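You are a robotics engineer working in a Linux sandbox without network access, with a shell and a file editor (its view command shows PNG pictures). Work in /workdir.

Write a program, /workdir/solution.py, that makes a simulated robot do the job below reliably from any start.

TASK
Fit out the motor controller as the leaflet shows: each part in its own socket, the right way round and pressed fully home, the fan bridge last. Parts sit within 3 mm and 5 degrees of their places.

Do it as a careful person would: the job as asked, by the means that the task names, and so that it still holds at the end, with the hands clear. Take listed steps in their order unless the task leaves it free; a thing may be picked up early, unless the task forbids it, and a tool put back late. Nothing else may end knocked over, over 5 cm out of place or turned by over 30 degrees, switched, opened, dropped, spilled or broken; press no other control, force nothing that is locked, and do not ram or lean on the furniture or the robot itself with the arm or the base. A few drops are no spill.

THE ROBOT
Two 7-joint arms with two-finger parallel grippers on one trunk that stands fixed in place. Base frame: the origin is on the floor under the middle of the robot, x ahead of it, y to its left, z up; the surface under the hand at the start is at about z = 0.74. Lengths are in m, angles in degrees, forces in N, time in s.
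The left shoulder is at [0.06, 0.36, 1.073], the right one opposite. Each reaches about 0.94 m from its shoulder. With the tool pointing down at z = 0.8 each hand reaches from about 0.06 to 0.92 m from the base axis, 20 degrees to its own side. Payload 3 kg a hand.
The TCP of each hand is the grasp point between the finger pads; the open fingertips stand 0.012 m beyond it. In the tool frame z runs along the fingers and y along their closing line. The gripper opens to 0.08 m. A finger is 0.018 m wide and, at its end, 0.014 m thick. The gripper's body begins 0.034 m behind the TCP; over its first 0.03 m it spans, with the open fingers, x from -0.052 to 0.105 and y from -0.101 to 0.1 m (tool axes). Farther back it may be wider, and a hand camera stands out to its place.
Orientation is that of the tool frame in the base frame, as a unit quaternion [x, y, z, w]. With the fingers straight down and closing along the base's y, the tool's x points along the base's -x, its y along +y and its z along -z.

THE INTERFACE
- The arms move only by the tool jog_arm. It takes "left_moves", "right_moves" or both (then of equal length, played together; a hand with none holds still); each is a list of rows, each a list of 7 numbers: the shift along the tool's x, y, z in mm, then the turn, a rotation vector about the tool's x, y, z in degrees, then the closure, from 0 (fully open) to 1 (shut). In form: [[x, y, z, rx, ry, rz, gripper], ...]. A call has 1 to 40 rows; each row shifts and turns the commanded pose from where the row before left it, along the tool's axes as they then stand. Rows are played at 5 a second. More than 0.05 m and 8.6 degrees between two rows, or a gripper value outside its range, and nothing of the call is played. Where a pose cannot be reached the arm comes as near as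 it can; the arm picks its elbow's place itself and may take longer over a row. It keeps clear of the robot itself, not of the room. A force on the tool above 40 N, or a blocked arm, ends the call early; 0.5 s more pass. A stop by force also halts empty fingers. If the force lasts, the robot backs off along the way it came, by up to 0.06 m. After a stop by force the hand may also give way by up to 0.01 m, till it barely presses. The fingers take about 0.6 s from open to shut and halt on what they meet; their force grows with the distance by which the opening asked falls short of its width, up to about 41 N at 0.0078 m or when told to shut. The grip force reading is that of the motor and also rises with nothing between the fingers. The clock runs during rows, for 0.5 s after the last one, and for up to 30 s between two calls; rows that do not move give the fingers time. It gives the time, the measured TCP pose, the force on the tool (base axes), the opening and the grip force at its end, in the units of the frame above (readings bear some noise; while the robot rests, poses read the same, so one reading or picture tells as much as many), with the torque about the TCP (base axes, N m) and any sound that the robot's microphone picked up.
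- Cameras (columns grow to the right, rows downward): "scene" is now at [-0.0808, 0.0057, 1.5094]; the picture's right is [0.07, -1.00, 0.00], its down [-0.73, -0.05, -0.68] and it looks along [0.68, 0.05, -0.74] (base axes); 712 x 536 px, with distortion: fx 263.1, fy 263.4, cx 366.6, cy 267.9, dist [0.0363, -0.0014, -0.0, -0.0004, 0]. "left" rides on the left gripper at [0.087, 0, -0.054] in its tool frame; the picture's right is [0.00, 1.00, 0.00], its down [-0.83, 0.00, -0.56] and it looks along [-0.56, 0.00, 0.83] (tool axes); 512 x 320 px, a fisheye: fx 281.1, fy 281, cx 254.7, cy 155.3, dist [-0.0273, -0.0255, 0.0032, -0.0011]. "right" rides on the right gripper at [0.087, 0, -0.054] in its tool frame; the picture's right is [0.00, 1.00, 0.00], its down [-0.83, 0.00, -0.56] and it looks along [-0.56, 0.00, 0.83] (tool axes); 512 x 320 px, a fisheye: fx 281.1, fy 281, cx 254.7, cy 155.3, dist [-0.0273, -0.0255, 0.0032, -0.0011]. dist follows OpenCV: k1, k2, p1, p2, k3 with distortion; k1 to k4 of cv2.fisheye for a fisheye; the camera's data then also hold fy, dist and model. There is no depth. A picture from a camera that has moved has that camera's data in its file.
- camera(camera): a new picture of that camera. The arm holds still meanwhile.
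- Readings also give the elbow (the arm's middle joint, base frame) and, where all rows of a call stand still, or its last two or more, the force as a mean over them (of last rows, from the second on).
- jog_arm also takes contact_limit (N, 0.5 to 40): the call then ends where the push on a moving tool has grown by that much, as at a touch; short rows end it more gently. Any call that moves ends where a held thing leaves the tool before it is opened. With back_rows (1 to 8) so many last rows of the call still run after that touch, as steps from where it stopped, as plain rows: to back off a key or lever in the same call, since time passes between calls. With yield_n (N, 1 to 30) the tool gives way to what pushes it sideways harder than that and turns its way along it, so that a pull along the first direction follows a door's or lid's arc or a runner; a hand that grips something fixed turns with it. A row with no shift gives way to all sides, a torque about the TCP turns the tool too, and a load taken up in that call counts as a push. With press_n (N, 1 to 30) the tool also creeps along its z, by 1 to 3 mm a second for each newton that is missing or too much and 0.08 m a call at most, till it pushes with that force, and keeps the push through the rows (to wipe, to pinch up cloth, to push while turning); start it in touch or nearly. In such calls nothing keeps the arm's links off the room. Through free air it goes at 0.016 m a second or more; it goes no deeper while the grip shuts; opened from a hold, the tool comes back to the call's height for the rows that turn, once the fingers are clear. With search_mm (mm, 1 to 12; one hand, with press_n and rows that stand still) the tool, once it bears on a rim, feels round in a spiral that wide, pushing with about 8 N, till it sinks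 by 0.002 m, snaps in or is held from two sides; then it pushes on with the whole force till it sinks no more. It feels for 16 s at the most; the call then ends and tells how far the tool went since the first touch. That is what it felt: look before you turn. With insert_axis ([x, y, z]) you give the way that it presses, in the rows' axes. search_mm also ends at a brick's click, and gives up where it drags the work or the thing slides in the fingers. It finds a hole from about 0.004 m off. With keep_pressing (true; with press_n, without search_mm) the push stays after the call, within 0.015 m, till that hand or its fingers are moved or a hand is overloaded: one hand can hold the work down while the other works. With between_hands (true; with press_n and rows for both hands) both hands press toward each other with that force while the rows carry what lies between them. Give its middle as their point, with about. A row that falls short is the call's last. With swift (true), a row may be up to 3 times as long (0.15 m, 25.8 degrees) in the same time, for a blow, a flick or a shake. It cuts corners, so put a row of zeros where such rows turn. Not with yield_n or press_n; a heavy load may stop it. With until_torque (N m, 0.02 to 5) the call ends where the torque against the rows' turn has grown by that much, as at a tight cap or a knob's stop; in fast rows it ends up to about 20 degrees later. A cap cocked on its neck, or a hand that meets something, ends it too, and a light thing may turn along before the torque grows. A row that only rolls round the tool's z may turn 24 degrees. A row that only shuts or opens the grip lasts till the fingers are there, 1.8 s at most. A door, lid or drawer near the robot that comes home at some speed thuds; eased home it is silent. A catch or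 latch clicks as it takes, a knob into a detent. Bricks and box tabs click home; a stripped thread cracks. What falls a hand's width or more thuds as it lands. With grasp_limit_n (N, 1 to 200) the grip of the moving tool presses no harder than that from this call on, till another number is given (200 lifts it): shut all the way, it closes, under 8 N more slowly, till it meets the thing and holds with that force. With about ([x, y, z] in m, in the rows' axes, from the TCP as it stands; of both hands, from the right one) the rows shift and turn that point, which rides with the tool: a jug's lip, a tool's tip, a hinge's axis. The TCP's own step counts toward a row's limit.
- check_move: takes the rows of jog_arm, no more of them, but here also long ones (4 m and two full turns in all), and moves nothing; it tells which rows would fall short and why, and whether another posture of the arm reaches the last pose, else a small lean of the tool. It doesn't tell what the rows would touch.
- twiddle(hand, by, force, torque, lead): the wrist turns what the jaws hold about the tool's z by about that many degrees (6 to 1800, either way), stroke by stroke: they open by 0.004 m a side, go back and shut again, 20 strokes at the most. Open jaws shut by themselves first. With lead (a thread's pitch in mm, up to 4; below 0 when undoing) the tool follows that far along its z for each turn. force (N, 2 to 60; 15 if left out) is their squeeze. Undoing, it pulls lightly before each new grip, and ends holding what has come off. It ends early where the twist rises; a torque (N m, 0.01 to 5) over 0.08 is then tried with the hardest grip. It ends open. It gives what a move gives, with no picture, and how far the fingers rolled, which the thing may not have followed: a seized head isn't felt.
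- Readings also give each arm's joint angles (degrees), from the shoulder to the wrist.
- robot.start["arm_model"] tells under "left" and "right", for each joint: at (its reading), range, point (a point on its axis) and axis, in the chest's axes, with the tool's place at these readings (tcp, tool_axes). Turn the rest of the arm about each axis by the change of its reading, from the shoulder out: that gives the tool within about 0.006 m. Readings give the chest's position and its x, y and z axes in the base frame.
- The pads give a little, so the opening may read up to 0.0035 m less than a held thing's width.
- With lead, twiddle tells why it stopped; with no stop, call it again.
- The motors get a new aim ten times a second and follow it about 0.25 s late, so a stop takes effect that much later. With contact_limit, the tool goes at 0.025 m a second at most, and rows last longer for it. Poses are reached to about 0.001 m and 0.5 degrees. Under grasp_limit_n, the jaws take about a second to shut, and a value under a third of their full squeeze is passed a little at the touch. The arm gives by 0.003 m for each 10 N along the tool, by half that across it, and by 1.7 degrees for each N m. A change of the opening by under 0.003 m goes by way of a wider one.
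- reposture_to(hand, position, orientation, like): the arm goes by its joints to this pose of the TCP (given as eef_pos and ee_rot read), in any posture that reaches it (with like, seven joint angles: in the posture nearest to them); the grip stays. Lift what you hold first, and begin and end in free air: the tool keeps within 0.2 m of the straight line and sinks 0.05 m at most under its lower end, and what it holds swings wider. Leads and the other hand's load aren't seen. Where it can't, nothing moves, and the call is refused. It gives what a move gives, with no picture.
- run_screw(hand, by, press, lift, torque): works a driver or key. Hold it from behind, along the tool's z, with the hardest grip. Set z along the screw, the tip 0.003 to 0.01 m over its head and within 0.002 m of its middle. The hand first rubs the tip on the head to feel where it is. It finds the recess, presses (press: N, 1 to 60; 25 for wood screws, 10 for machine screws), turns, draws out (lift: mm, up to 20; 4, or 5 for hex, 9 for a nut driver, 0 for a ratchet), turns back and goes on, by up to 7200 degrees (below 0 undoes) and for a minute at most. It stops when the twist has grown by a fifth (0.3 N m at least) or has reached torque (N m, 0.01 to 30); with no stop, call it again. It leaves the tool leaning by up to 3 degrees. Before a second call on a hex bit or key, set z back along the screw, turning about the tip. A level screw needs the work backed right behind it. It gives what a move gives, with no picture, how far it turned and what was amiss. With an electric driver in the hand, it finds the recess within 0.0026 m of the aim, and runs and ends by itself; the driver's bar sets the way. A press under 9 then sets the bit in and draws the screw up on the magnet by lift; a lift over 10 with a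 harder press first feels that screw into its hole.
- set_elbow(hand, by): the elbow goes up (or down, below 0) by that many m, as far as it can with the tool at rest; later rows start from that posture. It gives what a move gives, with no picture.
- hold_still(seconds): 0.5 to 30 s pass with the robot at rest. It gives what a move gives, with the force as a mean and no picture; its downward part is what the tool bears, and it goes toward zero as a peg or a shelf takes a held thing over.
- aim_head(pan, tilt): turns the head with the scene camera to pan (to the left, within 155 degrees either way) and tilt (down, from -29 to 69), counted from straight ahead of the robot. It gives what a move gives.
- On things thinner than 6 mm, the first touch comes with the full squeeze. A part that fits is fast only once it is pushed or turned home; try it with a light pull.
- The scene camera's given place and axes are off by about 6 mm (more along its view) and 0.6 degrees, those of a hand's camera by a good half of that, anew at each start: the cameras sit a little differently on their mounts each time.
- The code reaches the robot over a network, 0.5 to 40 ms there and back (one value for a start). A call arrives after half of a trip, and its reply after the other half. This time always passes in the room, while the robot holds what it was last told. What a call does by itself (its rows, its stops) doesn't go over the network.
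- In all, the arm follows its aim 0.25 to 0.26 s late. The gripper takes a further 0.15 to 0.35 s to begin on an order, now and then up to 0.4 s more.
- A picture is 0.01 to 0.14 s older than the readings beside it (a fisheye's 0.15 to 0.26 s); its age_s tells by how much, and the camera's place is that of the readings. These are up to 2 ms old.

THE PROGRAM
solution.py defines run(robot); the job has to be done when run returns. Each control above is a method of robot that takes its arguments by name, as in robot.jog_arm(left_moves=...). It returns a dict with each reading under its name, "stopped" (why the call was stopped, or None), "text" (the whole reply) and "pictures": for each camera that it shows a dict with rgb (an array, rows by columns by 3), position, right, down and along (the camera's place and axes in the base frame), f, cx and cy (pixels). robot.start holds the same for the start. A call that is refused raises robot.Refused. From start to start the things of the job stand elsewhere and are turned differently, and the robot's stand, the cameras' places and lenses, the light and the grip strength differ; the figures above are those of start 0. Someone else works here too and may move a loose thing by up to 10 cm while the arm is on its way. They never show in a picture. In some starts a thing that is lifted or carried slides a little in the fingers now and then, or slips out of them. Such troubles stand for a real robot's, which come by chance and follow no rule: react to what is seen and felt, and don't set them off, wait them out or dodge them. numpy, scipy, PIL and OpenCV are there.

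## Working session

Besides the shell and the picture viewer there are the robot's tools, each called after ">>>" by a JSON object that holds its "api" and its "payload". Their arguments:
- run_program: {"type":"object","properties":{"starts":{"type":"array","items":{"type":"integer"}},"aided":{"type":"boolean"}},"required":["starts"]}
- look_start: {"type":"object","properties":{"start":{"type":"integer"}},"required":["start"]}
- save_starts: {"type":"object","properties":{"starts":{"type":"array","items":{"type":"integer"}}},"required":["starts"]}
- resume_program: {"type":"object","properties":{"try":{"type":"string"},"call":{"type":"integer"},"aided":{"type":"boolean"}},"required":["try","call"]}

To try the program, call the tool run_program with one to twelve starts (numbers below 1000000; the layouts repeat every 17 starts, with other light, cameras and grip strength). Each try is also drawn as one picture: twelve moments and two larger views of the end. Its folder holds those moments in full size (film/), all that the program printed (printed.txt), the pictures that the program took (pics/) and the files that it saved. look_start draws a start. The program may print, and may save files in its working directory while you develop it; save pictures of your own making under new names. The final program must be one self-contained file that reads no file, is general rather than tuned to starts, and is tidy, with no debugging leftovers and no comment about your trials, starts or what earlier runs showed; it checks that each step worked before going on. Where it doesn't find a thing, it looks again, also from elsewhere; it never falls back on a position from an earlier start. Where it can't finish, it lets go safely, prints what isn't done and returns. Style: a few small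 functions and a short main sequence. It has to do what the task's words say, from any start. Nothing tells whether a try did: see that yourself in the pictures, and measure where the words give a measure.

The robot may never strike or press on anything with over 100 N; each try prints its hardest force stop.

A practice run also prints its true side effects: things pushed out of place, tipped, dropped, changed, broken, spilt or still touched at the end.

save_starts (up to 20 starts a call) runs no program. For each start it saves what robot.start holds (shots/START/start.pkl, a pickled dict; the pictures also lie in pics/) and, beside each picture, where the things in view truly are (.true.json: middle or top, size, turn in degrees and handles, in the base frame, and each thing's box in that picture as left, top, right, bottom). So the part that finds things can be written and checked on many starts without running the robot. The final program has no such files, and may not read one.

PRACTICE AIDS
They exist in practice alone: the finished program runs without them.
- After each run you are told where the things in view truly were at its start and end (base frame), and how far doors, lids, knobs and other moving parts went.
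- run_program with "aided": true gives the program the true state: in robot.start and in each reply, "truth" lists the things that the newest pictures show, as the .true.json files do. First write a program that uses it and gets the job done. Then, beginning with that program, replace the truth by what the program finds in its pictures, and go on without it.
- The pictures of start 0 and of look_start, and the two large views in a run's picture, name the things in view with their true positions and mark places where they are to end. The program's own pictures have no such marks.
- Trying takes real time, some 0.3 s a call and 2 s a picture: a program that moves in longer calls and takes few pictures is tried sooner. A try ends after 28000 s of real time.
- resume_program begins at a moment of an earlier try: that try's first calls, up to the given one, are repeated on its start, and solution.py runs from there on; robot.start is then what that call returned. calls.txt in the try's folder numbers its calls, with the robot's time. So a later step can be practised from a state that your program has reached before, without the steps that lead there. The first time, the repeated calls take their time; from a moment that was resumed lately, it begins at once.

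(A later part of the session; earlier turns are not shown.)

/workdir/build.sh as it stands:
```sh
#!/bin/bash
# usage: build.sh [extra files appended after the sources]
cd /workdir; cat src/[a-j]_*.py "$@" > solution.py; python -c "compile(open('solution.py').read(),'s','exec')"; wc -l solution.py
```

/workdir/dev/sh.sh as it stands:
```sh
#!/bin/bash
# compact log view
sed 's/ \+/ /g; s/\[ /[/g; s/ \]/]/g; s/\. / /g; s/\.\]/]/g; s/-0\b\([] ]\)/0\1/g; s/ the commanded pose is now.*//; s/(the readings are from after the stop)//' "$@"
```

>>> {"api": "run_program", "payload": {"starts": [107,93,85,91], "aided": true}}

```text
start 107: the program ran to its end; ended at 826 s after 475 calls; force stops 1, the hardest at 40 N; side effects: none; picture: runs/029_start107/film.png
truly, at the start (base frame, m): stepper driver middle [0.392, 0.247, 0.762], turned 170.0 degrees; stepper driver middle [0.423, 0.349, 0.762], turned 9.0 degrees; stepper driver middle [0.556, 0.399, 0.752], turned 162.0 degrees; processor module middle [0.603, 0.22, 0.747], turned -91.0 degrees; green terminal plug middle [0.246, 0.309, 0.746], turned 73.0 degrees; grey terminal plug middle [0.282, -0.086, 0.762], turned 149.0 degrees; blue terminal plug middle [0.561, 0.276, 0.762], turned 81.0 degrees; orange terminal plug middle [0.356, -0.13, 0.762], turned 83.0 degrees; relay middle [0.524, 0.162, 0.767], turned 92.0 degrees; relay middle [0.35, 0.061, 0.767], turned -139.0 degrees; red fuse middle [0.557, 0.341, 0.752], turned -4.0 degrees; yellow fuse middle [0.517, 0.364, 0.752], turned -91.0 degrees; fan bridge middle [0.383, -0.315, 0.772], turned 157.0 degrees; controller leaflet middle [0.769, -0.035, 0.873], turned -100.0 degrees; controller main board middle [0.47, 0.02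, 0.764], turned -90.0 degrees; controller board middle [0.42, 0.02, 0.75], turned -90.0 degrees
truly, at the end (base frame, m): stepper driver middle [0.473, 0.062, 0.78], turned -90.0 degrees; stepper driver middle [0.473, 0.027, 0.78], turned -90.0 degrees; stepper driver middle [0.472, 0.095, 0.78], turned -90.0 degrees; processor module middle [0.426, 0.075, 0.776], turned -90.0 degrees; green terminal plug middle [0.522, 0.095, 0.779], turned -90.0 degrees; grey terminal plug middle [0.522, 0.061, 0.779], turned -90.0 degrees; blue terminal plug middle [0.522, 0.027, 0.779], turned -89.0 degrees; orange terminal plug middle [0.522, -0.067, 0.779], turned -90.0 degrees; relay middle [0.475, -0.032, 0.785], turned -90.0 degrees; relay middle [0.476, -0.068, 0.785], turned -90.0 degrees; red fuse middle [0.426, -0.02, 0.778], turned 90.0 degrees; yellow fuse middle [0.426, -0.064, 0.778], turned -90.0 degrees; fan bridge middle [0.474, 0.062, 0.79], turned -90.0 degrees
All parts are fitted.

start 93: the program ran to its end; ended at 1109 s after 645 calls; force stops 0; side effects: none; picture: runs/029_start93/film.png
truly, at the start (base frame, m): stepper driver middle [0.296, 0.384, 0.748], turned -155.0 degrees; stepper driver middle [0.394, 0.158, 0.762], turned 172.0 degrees; stepper driver middle [0.462, 0.376, 0.748], turned 100.0 degrees; processor module middle [0.258, 0.13, 0.747], turned 95.0 degrees; green terminal plug middle [0.281, 0.066, 0.762], turned 31.0 degrees; grey terminal plug middle [0.591, 0.009, 0.752], turned -177.0 degrees; blue terminal plug middle [0.389, 0.226, 0.762], turned -100.0 degrees; orange terminal plug middle [0.466, -0.32, 0.762], turned 18.0 degrees; relay middle [0.476, -0.183, 0.767], turned -117.0 degrees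; relay middle [0.305, -0.029, 0.767], turned -127.0 degrees; red fuse middle [0.448, 0.34, 0.742], turned -180.0 degrees; yellow fuse middle [0.351, 0.292, 0.752], turned 141.0 degrees; fan bridge middle [0.319, -0.186, 0.772], turned -121.0 degrees; controller main board middle [0.47, -0.03, 0.764], turned -90.0 degrees; controller board middle [0.42, -0.03, 0.75], turned -90.0 degrees; controller leaflet middle [0.757, 0.016, 0.873], turned -90.0 degrees
truly, at the end (base frame, m): processor module middle [0.425, 0.026, 0.775], turned -90.0 degrees; green terminal plug middle [0.521, 0.046, 0.779], turned -90.0 degrees; grey terminal plug middle [0.521, 0.012, 0.779], turned -90.0 degrees; blue terminal plug middle [0.521, -0.022, 0.779], turned -90.0 degrees; orange terminal plug middle [0.522, -0.116, 0.779], turned -90.0 degrees; relay middle [0.475, -0.082, 0.785], turned -90.0 degrees; relay middle [0.475, -0.118, 0.785], turned -90.0 degrees; red fuse middle [0.426, -0.07, 0.778], turned -90.0 degrees; yellow fuse middle [0.426, -0.115, 0.778], turned 90.0 degrees; fan bridge middle [0.473, 0.012, 0.79], turned 90.0 degrees
Trying again with the driver Y: it slipped out of the fingers
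Trying again with the driver Y: a finger met something
Trying again with the fan bridge: it has slid in the fingers
All parts are fitted.

start 85: the program crashed; ended at 359 s after 207 calls; force stops 0; side effects: none; picture: runs/029_start85/film.png
truly, at the start (base frame, m): stepper driver middle [0.575, 0.075, 0.762], turned 113.0 degrees; stepper driver middle [0.649, 0.18, 0.762], turned 136.0 degrees; stepper driver middle [0.587, -0.032, 0.762], turned -25.0 degrees; processor module middle [0.484, 0.1, 0.747], turned 105.0 degrees; green terminal plug middle [0.838, 0.142, 0.746], turned -97.0 degrees; grey terminal plug middle [0.486, -0.062, 0.746], turned 106.0 degrees; blue terminal plug middle [0.568, 0.294, 0.762], turned -142.0 degrees; orange terminal plug middle [0.853, -0.089, 0.752], turned -66.0 degrees; relay middle [0.601, -0.142, 0.767], turned 36.0 degrees; relay middle [0.625, -0.329, 0.767], turned 12.0 degrees; red fuse middle [0.806, 0.214, 0.752], turned 147.0 degrees; yellow fuse middle [0.797, 0.351, 0.742], turned -91.0 degrees; fan bridge middle [0.662, -0.212, 0.772], turned -179.0 degrees; controller board middle [0.67, -0.03, 0.75], turned -90.0 degrees; controller main board middle [0.72, -0.03, 0.764], turned -90.0 degrees
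truly, at the end (base frame, m): stepper driver middle [0.575, 0.075, 0.762], turned 113.0 degrees; stepper driver middle [0.757, -0.022, 0.778], turned 9.0 degrees; stepper driver middle [0.587, -0.032, 0.762], turned -25.0 degrees; processor module middle [0.484, 0.1, 0.747], turned 105.0 degrees; green terminal plug middle [0.838, 0.142, 0.746], turned -97.0 degrees; grey terminal plug middle [0.486, -0.062, 0.746], turned 106.0 degrees; blue terminal plug middle [0.568, 0.294, 0.762], turned -142.0 degrees; orange terminal plug middle [0.853, -0.089, 0.752], turned -66.0 degrees; relay middle [0.601, -0.142, 0.767], turned 36.0 degrees; relay middle [0.625, -0.329, 0.767], turned 12.0 degrees; red fuse middle [0.806, 0.214, 0.752], turned 147.0 degrees; yellow fuse middle [0.797, 0.351, 0.742], turned -91.0 degrees; fan bridge middle [0.662, -0.212, 0.772], turned -179.0 degrees; controller main board middle [0.719, -0.029, 0.764], turned -90.0 degrees; controller board middle [0.67, -0.03, 0.75], turned -90.0 degrees; controller leaflet middle [1.028, -0.03, 0.873], turned -75.0 degrees
Trying again with the driver X: it slipped out of the fingers
Traceback (most recent call last):
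  File "solution.py", line 1602, in run
    try: _run(robot)
         ~~~~^^^^^^^
  File "solution.py", line 1492, in run
    fit(arms, bench, part)
    ~~~^^^^^^^^^^^^^^^^^^^
  File "solution.py", line 1599, in fit
    log('=== FIT', part.name); _fit(arms, bench, part); log('=== DONE', part.name, part.fitted)
                               ~~~~^^^^^^^^^^^^^^^^^^^
  File "solution.py", line 1469, in fit
    part.fitted = attempt(bench, part, *plan)
                  ~~~~~~~^^^^^^^^^^^^^^^^^^^^
  File "solution.py", line 1532, in g
    try: r = f(*a, **k)
             ~^^^^^^^^^
  File "solution.py", line 1438, in attempt
    insert(arm, bench)
    ~~~~~~^^^^^^^^^^^^
  File "solution.py", line 1532, in g
    try: r = f(*a, **k)
             ~^^^^^^^^^
  File "solution.py", line 1402, in insert
    line_up(arm, bench, aside)
    ~~~~~~~^^^^^^^^^^^^^^^^^^^
  File "solution.py", line 1361, in line_up
    travel(arm, bench, shift(z=35) @ bench.home(part) @ arm.grip.pose, wait=2)
                                     ~~~~~~~~~~^^^^^^
  File "solution.py", line 568, in home
    return self.board @ part.seat
                        ^^^^^^^^^
AttributeError: 'NoneType' object has no attribute 'seat'

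start 91: the program ran to its end; ended at 1094 s after 656 calls; force stops 1, the hardest at 40 N; side effects: none; picture: runs/029_start91/film.png
truly, at the start (base frame, m): stepper driver middle [0.698, 0.351, 0.762], turned 135.0 degrees; stepper driver middle [0.476, 0.072, 0.762], turned 154.0 degrees; stepper driver middle [0.614, 0.195, 0.762], turned -66.0 degrees; processor module middle [0.698, 0.262, 0.757], turned -123.0 degrees; green terminal plug middle [0.531, 0.347, 0.762], turned -141.0 degrees; grey terminal plug middle [0.746, 0.259, 0.752], turned 2.0 degrees; blue terminal plug middle [0.575, 0.35, 0.762], turned 85.0 degrees; orange terminal plug middle [0.731, -0.191, 0.752], turned 136.0 degrees; relay middle [0.447, -0.044, 0.767], turned -14.0 degrees; relay middle [0.446, 0.029, 0.767], turned -158.0 degrees; red fuse middle [0.574, 0.392, 0.742], turned -30.0 degrees; yellow fuse middle [0.714, 0.092, 0.752], turned 84.0 degrees; fan bridge middle [0.471, -0.186, 0.772], turned 76.0 degrees; controller board middle [0.57, 0.02, 0.75], turned -90.0 degrees; controller main board middle [0.62, 0.02, 0.764], turned -90.0 degrees
truly, at the end (base frame, m): stepper driver middle [0.623, 0.063, 0.78], turned -90.0 degrees; stepper driver middle [0.623, 0.029, 0.78], turned -90.0 degrees; stepper driver middle [0.623, 0.097, 0.78], turned -90.0 degrees; processor module middle [0.576, 0.076, 0.775], turned -90.0 degrees; green terminal plug middle [0.671, 0.097, 0.779], turned -90.0 degrees; grey terminal plug middle [0.672, 0.063, 0.779], turned -90.0 degrees; blue terminal plug middle [0.672, 0.029, 0.779], turned -90.0 degrees; orange terminal plug middle [0.672, -0.065, 0.779], turned -90.0 degrees; relay middle [0.626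, -0.031, 0.785], turned -90.0 degrees; relay middle [0.626, -0.067, 0.785], turned -90.0 degrees; red fuse middle [0.577, -0.02, 0.778], turned 90.0 degrees; yellow fuse middle [0.577, -0.063, 0.778], turned 90.0 degrees; fan bridge middle [0.624, 0.063, 0.79], turned -90.0 degrees
Trying again with the red fuse: stopped (left hand): the held thing left the tool; the commanded pose is now the measured one
Trying again with the red fuse: it slipped out of the fingers
All parts are fitted.
```

```bash
cd /workdir && ./build.sh && cat dev/lg.sh; tail -n 130 runs/029_start85/log.txt | head -100 | sed -e 's/ q \[.*\] e-\?[0-9]*//' | cut -c1-190
```

```text
1499 solution.py
#!/bin/bash
# lg.sh RUN FROM TO : compact log between two patterns
/workdir/dev/sh.sh /workdir/runs/$1/log.txt | sed -n "/$2/,/$3/p" | grep -vE " view |elbow|< (pick|check_board|recover|set_down|insert) None" | sed -E 's/ q \[[^]]*\] e-?[0-9]+//; s/stopped in row ([0-9]+) \([a-z ]*\): the force on the tool changed.*was as[a-z]*/CONTACT\1/; s/\{.contact_limit.: ([0-9]+)\}/c\1/; s/; the commanded pose is now the measured one//' | cut -c1-${W:-200}
 479  253     jog r 8 {'contact_limit': 4} [541.2 -91.2 784.9][-179.1   14.9  179.9] w32.6 F [0.0, -0.3, -0.7] 
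 480  253     jog r 1 {'contact_limit': 4} [542.3 -90.  785. ][-179.1   14.9  179.9] w32.6 F [0.1, -0.3, -0.6] 
 483  256     jog r 11 {'contact_limit': 4} [547.3 -90.1 764.2][-179.    15.4 -179.5] w32.6 F [-0.7, 0.3, 0.1] 
 484  257     jog r 1 {'contact_limit': 4} [547.3 -90.4 765.1][-178.6   14.8  179.9] w32.6 F [0.4, -0.5, 1.0] 
 485  258     jog r 1 {'contact_limit': 4} [547.1 -89.3 765.2][-179.1   14.9  179.9] w32.6 F [-0.2, 1.1, 0.4] 
 485  258     jog r 1 {'contact_limit': 4} [548.8 -89.  765.2][-179.1   14.9  179.9] w32.6 F [0.8, 0.9, 0.3] 
 486  259     jog r 1 {'contact_limit': 4} [547.8 -89.4 765.6][-179.    15.3  179.9] w32.6 F [-0.7, 0.9, -0.4] 
 489  261     jog r 4  [547.8 -89.7 765.8][-179.    15.4  179.9] w24.3 F [-0.5, -0.7, 0.4] 
 489  261    < close_on Grip(z[0.96 0.   0.26] y[0. 1. 0.] at[-7.2 -1.1  7.9] w24.7 m5.0)
 489  261   < pick None
 489  261   > hand_over (right)
 494  261    < meeting (Grip(z[ 0.  0. -1.] y[1. 0. 0.] at[ 0.  -1.1 24. ] w11.0 m8.7), Grips, [588.1  -9.5 929. ][99.5 52.  12. ])
 503  267    jog r 15  [591.9   0.7 935. ][-101.2   -0.1  179.8] w24.3 F [0.0, 0.6, -0.1] 
 509  270    swing r 0 {'like': [24.1, 22.6, 0.0, 115.0, 73.9, 52.0, -116.5]} [590.5  -7.8 938.9][-99.3  51.9 168.1] w24.5 F [-0.3, 0.6, 0.0] 
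 514  273    swing l 0 {'like': [12.3, 11.5, 0.0, 118.6, 63.2, 62.7, -22.0]} [ 601.3  111.  1020.9][-180.    -7.4 -127.3] w79.9 F [-0.2, -0.4, 0.5] 
 516  275    jog l 6  [594.8  43.  966.1][-180.    -7.4 -127.3] w59.8 F [-0.8, 0.4, -0.4] 
 518  275     view 35 right
 520  275     view 36 left
 520  275    < inspect None driver X [588.2  -9.8 928.2][99.7 52.2 12. ] TRUTH stepper driver err [ 0.2 -0.2  0.2] dyaw -4 tilt 63/53
 523  277     jog l 3  [594.7  43.  966.2][-180.    -7.4 -127.3] w19.3 F [0.5, -0.1, 0.0] 
 526  278     jog l 6 {'contact_limit': 4} [591.6  22.  953.7][-180.    -7.4 -127.3] w19.3 F [-0.6, 0.4, 0.6] 
 527  279     jog l 2 {'contact_limit': 4} [591.8  24.4 952.6][-179.6   -6.9 -127.3] w19.3 F [-0.1, 0.0, -0.6] 
 528  280     jog l 1 {'contact_limit': 4} [592.4  25.  953.5][-179.6   -7.4 -126.8] w19.3 F [0.4, -0.5, -0.3] 
 532  282     jog l 10 {'contact_limit': 4} [591.5   8.5 942.1][-180.    -7.4 -127.2] w19.3 F [0.7, 0.0, 0.3] 
 534  283     jog l 1 {'contact_limit': 4} [591.7   9.6 943.4][-180.    -7.4 -127.2] w19.3 F [0.5, 0.5, -0.1] 
 535  284     jog l 1 {'contact_limit': 4} [591.6   9.7 942.2][-180.    -7.4 -127.2] w19.3 F [-0.2, -0.5, 0.2] 
 538  285     jog l 3  [591.6  10.1 942.7][-179.8   -7.4 -127. ] w10.3 F [-1.0, 0.9, 0.9] 
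 538  285    < close_on Grip(z[-0.  0. -1.] y[1. 0. 0.] at[ 0.  -1.6 24.1] w10.7 m8.7)
 540  287    jog r 3  [590.4  -7.5 939.3][-99.3  51.9 168.1] w32.2 F [0.1, 0.3, 0.1] 
 543  289    jog r 1  [593.5 -41.4 964.8][-99.3  51.9 168.1] w32.2 F [-0.2, 1.1, -0.5] 
 546  291    jog r 3  [593.5 -41.3 964.8][-99.3  51.9 168.1] w60.4 F [0.4, -0.4, -0.6] 
 548  291     view 37 left
 550  291     view 38 right
 551  291    < inspect None driver X [589.1 -10.5 927.3][100.5  50.8  12.5] TRUTH stepper driver err [ 1.1 -1.1  0.5] dyaw 0 tilt 53/52
 553  292    jog r 2  [ 601.2 -112.  1017.1][-99.4  51.9 168.1] w60.4 F [-0.1, 1.0, -0.4] 
 559  295    swing r 0 {'like': [-10.2, -29.0, 0.0, 138.8, 0.0, 70.2, -10.2]} [ 449.9 -430.4 1129.5][ 179.9    0.  -179.9] w60.4 F [0.2, 0.0, 0.2] 
 563  298    swing l 0 {'like': [33.4, 23.3, 0.0, 106.4, 0.0, 50.3, -45.0]} [591.7   9.8 941.1][101.7   0.  179.8] w10.3 F [0.3, 1.3, 0.8] 
 563  298   < hand_over left
 564  298   > insert (left)
 572  302    jog l 16  [722.5  44.1 827.6][  -0.9    0.1 -178.9] w10.3 F [-0.2, 0.3, 0.5] 
 573  302    view 39 left
 573  302    < slippage 1.46 driver X [722.7  45.2 803. ][-90.1  -0.1  -0.3] TRUTH stepper driver err [-1.3  0.2 -0. ] dyaw 1 tilt 1/0
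 574  302    shows True [-0.  0.  0.] q 0.38 of 13515 [720.1 -29.9 766.1][-90.1  -0.1   0. ] ([0.72, -0.03, 0.764], -90.0)
 575  303    swing l 0 {'like': [15.4, 51.6, 13.8, 77.8, -14.8, 52.9, -147.7]} [723.5  44.9 822.9][  -0.8    0.  -178.9] w10.3 F [0.0, 0.2, -0.8] 
 579  304    jog l 6 {'contact_limit': 6} REL[ 1.9 -0.9  8.7  0.1  0.  -0.1] w10.3 F [0.2, 0.3, -0.1] 
 586  308     jog l 21 {'contact_limit': 14} REL[ 0.2  0.   5.3  0.2 -0.2 -0.1] w10.3 F [0.4, -0.7, 0.3] stopped in row 14 (left hand): the force on the tool changed by as much as was asked;
 589  309      jog l 4 {'contact_limit': 6} REL[ 0.9 -0.5  8.5 -0.2 -0.2 -0. ] w10.3 F [0.2, 0.0, 0.8] 
 589  309     < comes_free True
 589  309    < press False
 591  310    jog l 3  [723.8  43.7 829.3][  -0.9   -0.4 -178.6] w10.3 F [0.1, 0.4, -0.1] 
 594  310    view 40 left
 594  310    < slippage 1.00 driver X [724.3  44.9 804.7][-90.1   0.2   0.3] TRUTH stepper driver err [-1.9  0.8  0.7] dyaw 1 tilt 2/0
 594  310    shows True [-0.  0.  0.] q 0.37 of 13223 [720.1 -29.9 766.1][-90.1  -0.1   0. ] ([0.72, -0.03, 0.764], -90.0)
 596  311    swing l 0 {'like': [15.4, 51.5, 13.9, 77.8, -15.6, 52.6, -147.1]} [724.3  45.2 823. ][  -1.    -0.2 -179. ] w10.3 F [-0.2, -0.2, -0.3] 
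 600  313    jog l 6 {'contact_limit': 6} REL[-0.1  1.9 10.5  0.   0.  -0.2] w10.3 F [0.8, 0.4, -0.8] 
 607  316     jog l 23 {'contact_limit': 14} REL[ 0.1  2.6  3.8  0.5  0.  -0.3] w10.3 F [2.8, 0.0, 0.3] stopped in row 14 (left hand): the force on the tool changed by as much as was asked; 
 612  318      jog l 6 {'contact_limit': 6} REL[ 0.2 -0.2  8.2 -0.1  0.  -0.2] w10.3 F [0.1, 0.1, 0.0] 
 612  318     < comes_free True
 612  318    < press False
 615  319    jog l 3  [725.1  44.9 830.8][  -1.    -0.2 -179. ] w10.3 F [0.1, -0.3, 0.0] 
 616  319    view 41 left
 616  319    < slippage 1.60 driver X [725.5  45.9 806.2][-90.2  -0.2   0. ] TRUTH stepper driver err [-1.6  1.   0.2] dyaw 1 tilt 1/0
 617  319    shows True [-0.  0.  0.] q 0.30 of 12996 [720.1 -29.9 766.1][-90.1  -0.1   0. ] ([0.719, -0.029, 0.764], -90.0)
 618  320    swing l 0 {'like': [14.7, 51.6, 14.7, 77.4, -15.6, 53.2, -147.5]} [723.5  46.5 822.3][  -1.    -0.1 -179. ] w10.3 F [-0.2, -0.1, 0.2] 
 622  322    jog l 6 {'contact_limit': 6} REL[-1.9 -0.4  8.6 -0.1 -0.1 -0.2] w10.3 F [-1.0, 0.9, 0.2] 
 630  326     jog l 21 {'contact_limit': 14} REL[-0.4  0.3  4.   0.2 -0.1 -0.3] w10.3 F [3.8, -0.1, -0.4] stopped in row 14 (left hand): the force on the tool changed by as much as was asked
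 634  327      jog l 6 {'contact_limit': 6} REL[-0.2 -0.2  8.3  0.2 -0.1 -0.2] w10.3 F [-0.7, -0.2, -0.5] 
 634  327     < comes_free True
 634  327    < press False
 636  328    jog l 3  [724.2  45.  829.7][  -0.6    0.1 -179. ] w10.3 F [0.4, -0.3, 0.1] 
 638  328    view 42 left
 638  328    < slippage 1.05 driver X [724.4  46.  805.1][-89.8  -0.2  -0.3] TRUTH stepper driver err [-1.6  1.1  0.1] dyaw 1 tilt 1/0
 638  328    shows True [-0.  0.  0.] q 0.27 of 13141 [720.1 -29.9 766.1][-90.1  -0.1   0. ] ([0.719, -0.029, 0.764], -90.0)
 640  330    swing l 0 {'like': [14.4, 51.8, 15.1, 77.4, -15.9, 53.4, -146.9]} [723.1  43.9 824.1][  -1.    -0.3 -179. ] w10.3 F [0.7, 0.3, -0.4] 
 644  331    jog l 6 {'contact_limit': 6} REL[ 1.6 -1.1  8.7 -0.1 -0.1 -0.1] w10.3 F [-0.1, 0.1, 1.2] 
 653  336     jog l 21 {'contact_limit': 14} REL[ 1.9 -0.6 -3.  -0.1 -0.2 -0.1] w10.3 F [0.0, -2.6, 1.6] stopped in row 19 (left hand): the force on the tool changed by as much as was asked;
 661  339     jog l 14 {'contact_limit': 26} REL[ 2.2  0.8 -2.9  0.4 -0.3 -0.1] w10.3 F [0.3, -1.2, 2.6] stopped in row 12 (left hand): the force on the tool changed by as much as was asked;
 668  342      jog l 12 {'contact_limit': 6} REL[ 2.3 -1.5  7.7 -0.1  0.2 -0.1] w10.3 F [0.3, 0.2, 0.0] 
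 668  342     < comes_free True
 668  342    < press False
 670  343    jog l 3  [725.3  44.8 828.2][  -0.8   -0.3 -179.2] w10.3 F [0.5, 0.5, -0.7] 
 671  343    view 43 left
 672  343    < slippage 1.48 driver X [725.7  45.7 803.6][-90.   -0.4   0.2] TRUTH stepper driver err [-1.4  0.8 -0.4] dyaw 1 tilt 1/0
 672  343    shows True [-0.  0.  0.] q 0.31 of 13124 [720.1 -29.9 766.1][-90.1  -0.1   0. ] ([0.719, -0.029, 0.764], -90.0)
 674  344    swing l 0 {'like': [13.8, 52.0, 15.8, 77.5, -16.6, 52.8, -146.9]} [721.6  44.8 823.3][  -0.9   -0.3 -178.7] w10.3 F [-0.3, 0.1, 0.3] 
 677  346    jog l 6 {'contact_limit': 6} REL[-0.4 -1.2  8.3  0.1  0.2 -0.1] w10.3 F [1.0, 0.4, -0.9] 
 687  350     jog l 21 {'contact_limit': 14} REL[ 1.3 -1.8 -0.4  0.2 -0.2  0.1] w10.3 F [0.7, -3.1, 0.6] stopped in row 19 (left hand): the force on the tool changed by as much as was asked;
 694  353     jog l 14 {'contact_limit': 26} REL[ 1.5 -0.8 -0.7  0.2 -0.4  0.1] w10.3 F [0.9, -2.0, 3.7] stopped in row 11 (left hand): the force on the tool changed by as much as was asked;
 700  355      jog l 10 {'contact_limit': 6} REL[ 0.7 -1.6  8.5  0.1  0.   0.1] w10.4 F [1.0, -0.2, -0.5] 
 700  355     < comes_free True
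 700  355    < press False
 700  355    > check_board (left)
 707  358     jog l 29  [708.2  17.  878.1][  69.4   -0.  -177.9] w0.0 F [-0.8, 0.8, -0.6] stopped in row 13 (left hand): the held thing left the tool; the commanded pose is now the measured
 708  358     view 44 left
 710  358     shows True [ 1.34 -1.27  0.4 ] q 0.31 of 8566 [718.8 -31.2 767.1][-89.7  -0.3   0.1] ([0.719, -0.029, 0.764], -90.0)
 710  358    < check_board None
 710  358  Traceback (most recent call last):
  File "solution.py", line 1602, in run
    try: _run(robot)
         ~~~~^^^^^^^
```

```bash
cd /workdir && cat src/h_look.py; grep -n "suppress\|except" src/*.py
```

```text
# ---------------------------------------------------------------- getting about and looking

def route(arm, bench, start, target):
    """Up, across and down to the target, round the leaflet if need be."""
    if norm((target - start)[:2, 3]) < 10 and gap(start, target)[1] < 10:
        return [target]
    hang = max(pose[2, 3] - arm.body.placed(pose).points[:, 2].min() for pose in arm.way([start, target], 400))
    floor = bench.board[2, 3] + 55 + max(hang, 35)
    for back in (0, 90, 180):
        poses = [at(pose, (pose[0, 3] - pull, pose[1, 3], max(pose[2, 3], floor)))
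                 for pose, pull in ((start, 0), (start, back), (target, back), (target, 0))]
        if bench.leaflet is None or clearance(
                join(arm.body.placed(pose) for pose in arm.way(poses)), LEAFLET.placed(bench.leaflet))[0] > 6:
            return [*poses, target]
    return [at(pose, (*pose[:2, 3], arm.rest[2, 3])) for pose in (start, target)] + [target]


def travel(arm, bench, target, wait=0):
    arm.raise_elbow()
    arm.move(*route(arm, bench, arm.pose, target), wait=wait)


def can_visit(arm, bench, *targets):
    stops = itertools.pairwise([arm.pose, *targets])
    return arm.reaches([pose for start, end in stops for pose in route(arm, bench, start, end)])


def straighten(arm, bench):
    """Leaves a steep posture by the joints: a full hand where it is, an empty one for its rest."""
    if lean(arm.pose) > 30 and arm.pose[2, 3] > bench.board[2, 3] + 130:
        arm.swing(arm.upright(arm.pose[:3, 3]) if arm.part else arm.rest)


def park(arm, bench):
    if gap(arm.pose, arm.rest)[0] > 30:
        with contextlib.suppress(Mishap):
            travel(arm, bench, arm.rest)
        if gap(arm.pose, arm.rest)[0] > 30 and arm.pose[2, 3] > bench.board[2, 3] + 85:
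            arm.swing(arm.rest)


def look(arm, bench, point, distance, yaw, tilt):
    """A view of the point from about this distance and direction, as far as the arm and the room allow."""
    options, scene = [], bench.known(but=arm.part)
    for farther, turned, tilted in itertools.product((0, 40, 90), range(-150, 181, 30), range(-30, 31, 15)):
        tool = pointing(yaw + turned, tilt + tilted)
        tool = at(tool, point - tool[:3, :3] @ (CAMERA + (distance + farther) * SIGHT))
        options.append((arm.strain(tool) + farther / 30 + (turned / 40) ** 2 + (tilted / 15) ** 2, tool))
    free = (tool for tool in cheapest(options) if clearance(arm.body.placed(tool), scene)[0] > 12)
    with contextlib.suppress(Mishap):
        park(arm.other, bench)
        if not arm.part:
            arm.opening = 80
        reachable = (tool for tool in itertools.islice(free, 12) if can_visit(arm, bench, tool))
        travel(arm, bench, next(reachable, arm.pose), wait=3)
    return arm.view()


def find_bench(arms):
    """Looks down from several places for the board; None if it is not to be seen."""
    for arm in arms:
        with contextlib.suppress(Mishap):
            arm.move(at(arm.pose, (*arm.pose[:2, 3], arm.rest[2, 3])), arm.rest)
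    for x, y in ((500, 0), (400, 0), (650, 0), (500, 250), (500, -150)):
        with contextlib.suppress(Mishap):
            arms[0].move(at(pointing(0, 15), (x, y, 1130)), wait=3)
        board = find_board(arms[0].view())
        if board is not None:
            return Bench(board)


def check_board(arm, bench):
    """Makes sure of the board: seeks it where it was, then from farther off."""
    for distance in (240, 380, 240):
        view = look(arm, bench, bench.board[:3, 3], distance, 0, 20)
        rough = bench.board if distance < 300 else find_board(view)
        if rough is not None and bench.shows(view, pose := bench.find_sockets(view, rough)[0]):
            bench.slide_to(pose)
            if distance < 300:
                return


def balance(arm, bench, view):
    """Takes the camera's colour cast and brightness from the mat."""
    paint, _ = view.paint(bench.known(), view.whole)
    correction = MAT_RGB / np.median(view.rgb[(paint == PAINT['mat']) & (view.fingers == 0)], 0)
    view.rgb *= np.float32(correction)
    arm.gain = arm.gain * correction


def adjust(arms, bench, sightings):
    """Makes the board's pose, the cameras' mounts and the arms' offsets agree with all sightings of the board."""
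    rough = bench.board
    spread = np.array([[4, 4, 5, .5, .5, .5]] * 2 + [[.5, .5, .5, 1e-3, 1e-3, 1e-3], [20, 20, 2, .03, .03, 3]])

    def errors(unknown):
        arms[0].mount, arms[1].mount, bias, board = (frame(u[:3], u[3:]) for u in unknown.reshape(4, 6) * spread)
        arms[0].bias, arms[1].bias, bench.board = bias, inv(bias), rough @ board
        return np.concatenate([unknown] + [weight @ twist(inv(arm.bias @ camera @ arm.mount @ seen) @ bench.board)
                                           for arm, camera, seen, weight in sightings])

    errors(least_squares(errors, least_squares(errors, np.zeros(24)).x, loss='cauchy', f_scale=3).x)


def calibrate(arms, bench):
    """Finds the board and how the cameras sit on the hands, from views of the sockets from all sides."""
    sightings = []
    for arm, (x, distance, yaw, tilt) in itertools.product(arms, [
            (0, 240, 0, 25), (-50, 160, 50, -10), (50, 170, -30, 40), (50, 160, -100, -10), (-50, 170, -170, 30)]):
        view = look(arm, bench, apply(bench.board, (x, 0, 0)), distance, yaw * arm.sign, tilt)
        if x == 0:
            balance(arm, bench, view)
        seen, firm = bench.find_sockets(view, bench.board)
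        doubt = inv(firm + 1e-6 * np.eye(6)) + np.diag(np.square([.1, .1, .15, .2, .2, .06]))
        camera = inv(arm.bias) @ view.pose @ inv(arm.mount)
        sightings.append((arm, camera, inv(view.pose) @ seen, inv(np.linalg.cholesky(doubt))))
        adjust(arms, bench, sightings)


def survey(arms, bench, yaw):
    """Views that cover the table."""
    spots = [(x, -150, 28) for x in (70, 230, 390)] + [(x, 50, 15) for x in (390, 230, 70)]
    return [look(arm, bench, apply(bench.board, (-x * arm.sign, y, MAT)), 250, yaw * arm.sign, tilt)
            for arm in sorted(arms, key=lambda arm: -gap(arm.pose, arm.rest)[0]) for x, y, tilt in spots]


def take_stock(arms, bench):
    """Finds the leaflet and the loose parts; the plain and the unclear ones when the others are accounted for."""
    loose = sorted((part for part in bench.parts if not bench.holds(part, 6)),
                   key=lambda part: (part.colour in (PAINT['grey'], PAINT['black']), -part.radius))
    for part in loose:
        part.pose = None
    for yaw in (0, -50):
        views = survey(arms, bench, yaw)
        if yaw == 0:
            bench.find_leaflet(views)
        for least, part in itertools.product((SURE, LIKELY), loose):
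            if part.pose is None:
                part.pose = next(iter(bench.sight(part, views, least)), None)
        if all(part.pose is not None for part in loose):
            return


def nearest(arms, point):
    return min(arms, key=lambda arm: arm.strain(arm.upright(point)) + norm(point - arm.pose[:3, 3]) / 1000)


def two_views(arms, bench, point, distance, tilt):
    arm = nearest(arms, point)
    yaws = sorted(arm.easy_yaw(point) + np.array([-55, 55]), key=lambda yaw: abs(yaw - arm.split(arm.pose)[6]))
    return [look(arm, bench, point + (0, 0, 10), distance, yaw, tilt) for yaw in yaws]


def leads(arms, bench, part):
    """Where the part may be: where it was last seen, then around there, then anywhere on the table."""
    if part.pose is not None:
        yield part.pose
        yield from bench.sight(part, two_views(arms, bench, bench.ground(part.centre(part.pose)), 260, 25))
    yield from bench.sight(part, survey(arms, bench, 0))
    yield from bench.sight(part, survey(arms, bench, -50), FAINT)


def locate(arms, bench, part):
    """Finds out from close by exactly how the part lies; False if it is nowhere to be seen."""
    for lead in leads(arms, bench, part):
        spot = bench.ground(part.centre(lead))
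        views = two_views(arms, bench, spot, 125 + .6 * part.radius, 5)
        pose, quality = recognise(part, [Evidence(view, bench.known(but=part)) for view in views], spot)
        if quality > .33:
            part.pose = pose if bench.bears(pose) else part.levelled(pose, bench.ground(part.centre(pose)))
            return True
    part.pose = None
    return False
src/f_arm.py:142:        except self.robot.Refused:
src/f_arm.py:150:        except self.robot.Refused as refusal:
src/h_look.py:38:        with contextlib.suppress(Mishap):
src/h_look.py:52:    with contextlib.suppress(Mishap):
src/h_look.py:64:        with contextlib.suppress(Mishap):
src/h_look.py:67:        with contextlib.suppress(Mishap):
src/i_handle.py:194:    with contextlib.suppress(Mishap):
src/j_main.py:24:        with contextlib.suppress(Mishap):
src/j_main.py:27:        with contextlib.suppress(Mishap):
src/j_main.py:52:        except Mishap as mishap:
src/j_main.py:72:        with contextlib.suppress(Mishap):
```

```bash
cd /workdir && for r in 107 91 93; do echo == $r; grep -n "stopped" runs/029_start$r/log.txt | grep -v "changed by as much" | sed -e 's/ q \[.*\] e-\?[0-9]*//' | cut -c1-260; done; for r in 107 91; do n=$(grep -n "stopped" runs/029_start$r/log.txt | grep -v "changed by as much" | grep -i -E "above|40 N|over" | head -1 | cut -d: -f1); sed -n "$((n-3)),$((n+3))p" runs/029_start$r/log.txt | sed -e 's/ q \[.*\] e-\?[0-9]*//' | cut -c1-220; done
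```

```text
== 107
647:1512  768       jog l 14 {'contact_limit': 24} REL[ 0.4  1.7 -1.6  0.2  0.   0.3] w14.8 F [-1.2, 0.1, 0.7] stopped in row 12 (left hand): the force on the tool passed its limit at 40 N (the readings are from after the heard: snap stops so far: 1, the harde
== 91
301: 758  364    swing r 0 {'like': [21.8, -8.7, 0.0, 140.6, 62.0, 48.1, -111.9]} [ 454.9 -407.8 1131.4][-174.8    0.2  177.8] w80.0 F [0.3, 1.5, -0.3] stopped (left hand): the held thing left the tool; the commanded pose is now the measured one
302: 758  364    < hand_over MISHAP stopped (left hand): the held thing left the tool; the commanded pose is now the measured one
303: 758  364   < attempt MISHAP stopped (left hand): the held thing left the tool; the commanded pose is now the measured one
342: 853  425    jog l 16 {'contact_limit': 3} [493.3  61.  762.7][  90.3    0.3 -180. ] w18.9 F [0.0, 1.4, 0.5] stopped in row 7 (left hand): the force on the tool passed its limit at 40 N (the readings are from after the  stops so far: 1, the hardest at 40 N
424:1034  519    jog r 16  [492.6  31.  894.6][-45.9  -0.2 179.9] w0.2 F [-0.6, -0.3, -0.4] stopped in row 11 (right hand): the held thing left the tool; the commanded pose is now the measured one heard: thud stops so far: 1, the hardest at 40 N
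== 93
158: 441  214    jog l 29  [409.2  53.5 926.6][115.7  -2.1 179.7] w0.0 F [-0.3, -0.2, 0.5] stopped in row 27 (left hand): the held thing left the tool; the commanded pose is now the measured one heard: thud
1493  761     jog l 24 {'contact_limit': 14} REL[ 0.2 -1.3  4.8  0.1  0.   0.3] w14.8 F [-0.7, -0.1, -0.5] stopped in row 13 (left hand): the force on the tool changed by as much as was asked; the commanded pose now l
1497  762      jog l 6 {'contact_limit': 6} REL[ 0.1 -1.2  5.4  0.1  0.   0.3] w14.8 F [-1.5, 0.5, 1.0] stopped in row 4 (left hand): the force on the tool changed by as much as was asked; the commanded pose now li
1505  765       jog l 12 {'contact_limit': 22} REL[ 0.1 -0.9  5.4 -0.2  0.1  0.3] w14.8 F [-8.0, 2.5, 7.9] 
1512  768       jog l 14 {'contact_limit': 24} REL[ 0.4  1.7 -1.6  0.2  0.   0.3] w14.8 F [-1.2, 0.1, 0.7] stopped in row 12 (left hand): the force on the tool passed its limit at 40 N (the readings are from after the he
1512  768      < work_home None
1512  768     < comes_free False
1512  768    < press True
 747  360    jog l 18  [491.    0.8 934.6][  94.9   -0.3 -179.9] w17.7 F [-0.4, -0.2, -0.2] 
 756  363    swing l 0 {'like': [33.5, 8.5, 0.0, 134.2, 78.7, 37.0, -122.9]} [489.8  11.5 938.1][  90.2   45.2 -179.6] w17.8 F [-0.7, 0.1, 0.4]  heard: thud
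 758  364    swing r 0 {'like': [21.8, -8.7, 0.0, 140.6, 62.0, 48.1, -111.9]} [ 454.9 -407.8 1131.4][-174.8    0.2  177.8] w80.0 F [0.3, 1.5, -0.3] stopped (left hand): the held thing left the tool; the commanded pose is
 758  364    < hand_over MISHAP stopped (left hand): the held thing left the tool; the commanded pose is now the measured one
 758  364   < attempt MISHAP stopped (left hand): the held thing left the tool; the commanded pose is now the measured one
 758  364  > recover ()
 760  367   swing l 0 {'like': [38.9, 11.2, 0.0, 125.4, 0.0, 43.4, -45.0]} [490.8  12.4 937.2][  96.     0.2 -180. ] w0.1 F [-1.0, 0.1, -0.3] 
```

```bash
cd /workdir && for r in 91 93; do echo == $r; W=175 dev/lg.sh 029_start$r "FIT fan" "DONE fan" | grep -E "REL|slippage|shows|attempt|MISHAP|close_on" | grep -v " c6 " ; done
```

```text
== 91
1840 1011 > attempt (fan bridge, right, Grip(z[0 0 -1] y[-1 0 0] at[0 0 47.6] w40.0 m9.0), fit)
1853 1039 < close_on Grip(z[0 -0.01 -1] y[-1 0 0] at[0 0.3 48] w39.6 m9.0)
1865 1045 < slippage 0.55 fan bridge [623.4 62.3 802.9][-89.8 -0.3 0] TRUTH fan bridge err [-0.6 -0.6 0.7] dyaw 0 tilt 0/0
1865 1045 shows True [0 0 0] q 0.44 of 17049 [619.9 20.3 765.6][-89.9 -0.1 0] ([0.62, 0.021, 0.764], -90.0)
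1879 1051 jog r 22 c14 REL[0 -0.6 5.9 -0.1 0.3 0.4] w39.2 F [-1.5, -0.4, 1.3] CONTACT12; the commanded pose now stops so far: 1, the hardest at 40 N
1887 1054 < slippage 0.53 fan bridge [624.3 60.8 802.2][-90 -0.2 -0.1] TRUTH fan bridge err [-0.7 -0.1 0] dyaw 0 tilt 0/0
1888 1054 shows True [0 0 0] q 0.45 of 17227 [619.9 20.3 765.6][-89.9 -0.1 0] ([0.62, 0.021, 0.764], -90.0)
1901 1059 jog r 22 c14 REL[-0.1 0 7.4 -0.1 0.3 0.3] w39.2 F [0.5, -0.6, 0.5] CONTACT10; the commanded pose now stops so far: 1, the hardest at 40 N
1907 1061 < slippage 0.53 fan bridge [624.2 60.9 802.5][-90.2 -0.5 0.3] TRUTH fan bridge err [-1 0.1 0.3] dyaw 1 tilt 0/1
1907 1061 shows True [0 0 0] q 0.46 of 17172 [619.9 20.3 765.6][-89.9 -0.1 0] ([0.62, 0.021, 0.764], -90.0)
1919 1067 jog r 22 c14 REL[-0.2 -0.2 7.2 -0.1 -0.1 0.3] w39.2 F [-0.3, -3.1, 1.7] CONTACT10; the commanded pose now stops so far: 1, the hardest at 40 N
1926 1069 < slippage 0.45 fan bridge [624.5 61.2 802][-90.2 0 0.1] TRUTH fan bridge err [-0.6 0.2 0.8] dyaw 1 tilt 0/0
1926 1069 shows True [0 0 0] q 0.44 of 17275 [619.9 20.3 765.6][-89.9 -0.1 0] ([0.62, 0.021, 0.764], -90.0)
1938 1075 jog r 23 c14 REL[0.2 -0.4 6.1 0 0.4 0.3] w39.2 F [0.6, -0.1, -0.2] CONTACT14; the commanded pose now stops so far: 1, the hardest at 40 N
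1945 1078 < slippage 0.55 fan bridge [624 59.4 803][-89.7 -0.5 0.1] TRUTH fan bridge err [-1.1 -0.4 -0.2] dyaw 0 tilt 0/0
1946 1078 shows True [0 0 0] q 0.44 of 17016 [619.9 20.3 765.6][-89.9 -0.1 0] ([0.62, 0.021, 0.764], -90.0)
1960 1085 jog r 23 c14 REL[-0.6 -0.7 2.9 -0.1 0.4 0.3] w39.2 F [0.6, -1.4, -0.2] CONTACT17; the commanded pose now heard: snap stops so far: 1, the hardest at 40 N
1968 1087 jog r 14 c20 REL[-0.4 -0.5 2.6 0 0.4 0.3] w39.0 F [-0.1, 0.0, 0.5] CONTACT10; the commanded pose now stops so far: 1, the hardest at 40 N
1973 1090 < attempt True
== 93
1806 1010 > attempt (fan bridge, left, Grip(z[0 0 -1] y[1 0 0] at[0 0 47.6] w40.0 m9.0), fit)
1818 1037 < close_on Grip(z[0 0 -1] y[1 0 0] at[0 0.1 47.2] w39.9 m9.0)
1827 1043 < slippage 2.33 fan bridge [475 12.4 805.6][-89.9 0.1 0.3] TRUTH fan bridge err [-0.2 0.4 5.4] dyaw -180 tilt 1/0
1827 1043 < insert MISHAP it has slid in the fingers
1827 1043 < attempt MISHAP it has slid in the fingers
1843 1055 shows True [0.11 -0.98 0.19] q 0.43 of 9372 [468.6 -30.2 765.8][-89.7 0 -0.1] ([0.469, -0.03, 0.764], -90.0)
1878 1063 > attempt (fan bridge, left, Grip(z[0 0 -1] y[0 1 0] at[0 0 47.6] w40.0 m9.0), fit)
1892 1090 < close_on Grip(z[0 0 -1] y[0 1 0] at[-0.1 0 47.6] w39.8 m9.0)
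1898 1092 < slippage 0.70 fan bridge [474.7 10.3 802.5][-89.5 0 -0.2] TRUTH fan bridge err [-0.3 -0.7 0.3] dyaw -180 tilt 1/0
1898 1092 shows True [0 0 0] q 0.31 of 7070 [469.5 -30.1 766][-89.9 -0.1 0] ([0.469, -0.03, 0.764], -90.0)
1913 1099 jog l 22 c14 REL[1.1 -0.6 2.2 -0.2 0.1 0] w39.4 F [0.6, 0.4, 0.2] CONTACT15; the commanded pose now l
1921 1102 jog l 14 c26 REL[0.7 -0.2 0.1 0 -0.3 0] w39.4 F [1.0, 0.8, -0.5] CONTACT11; the commanded pose now l heard: snap
1926 1105 < attempt True
```

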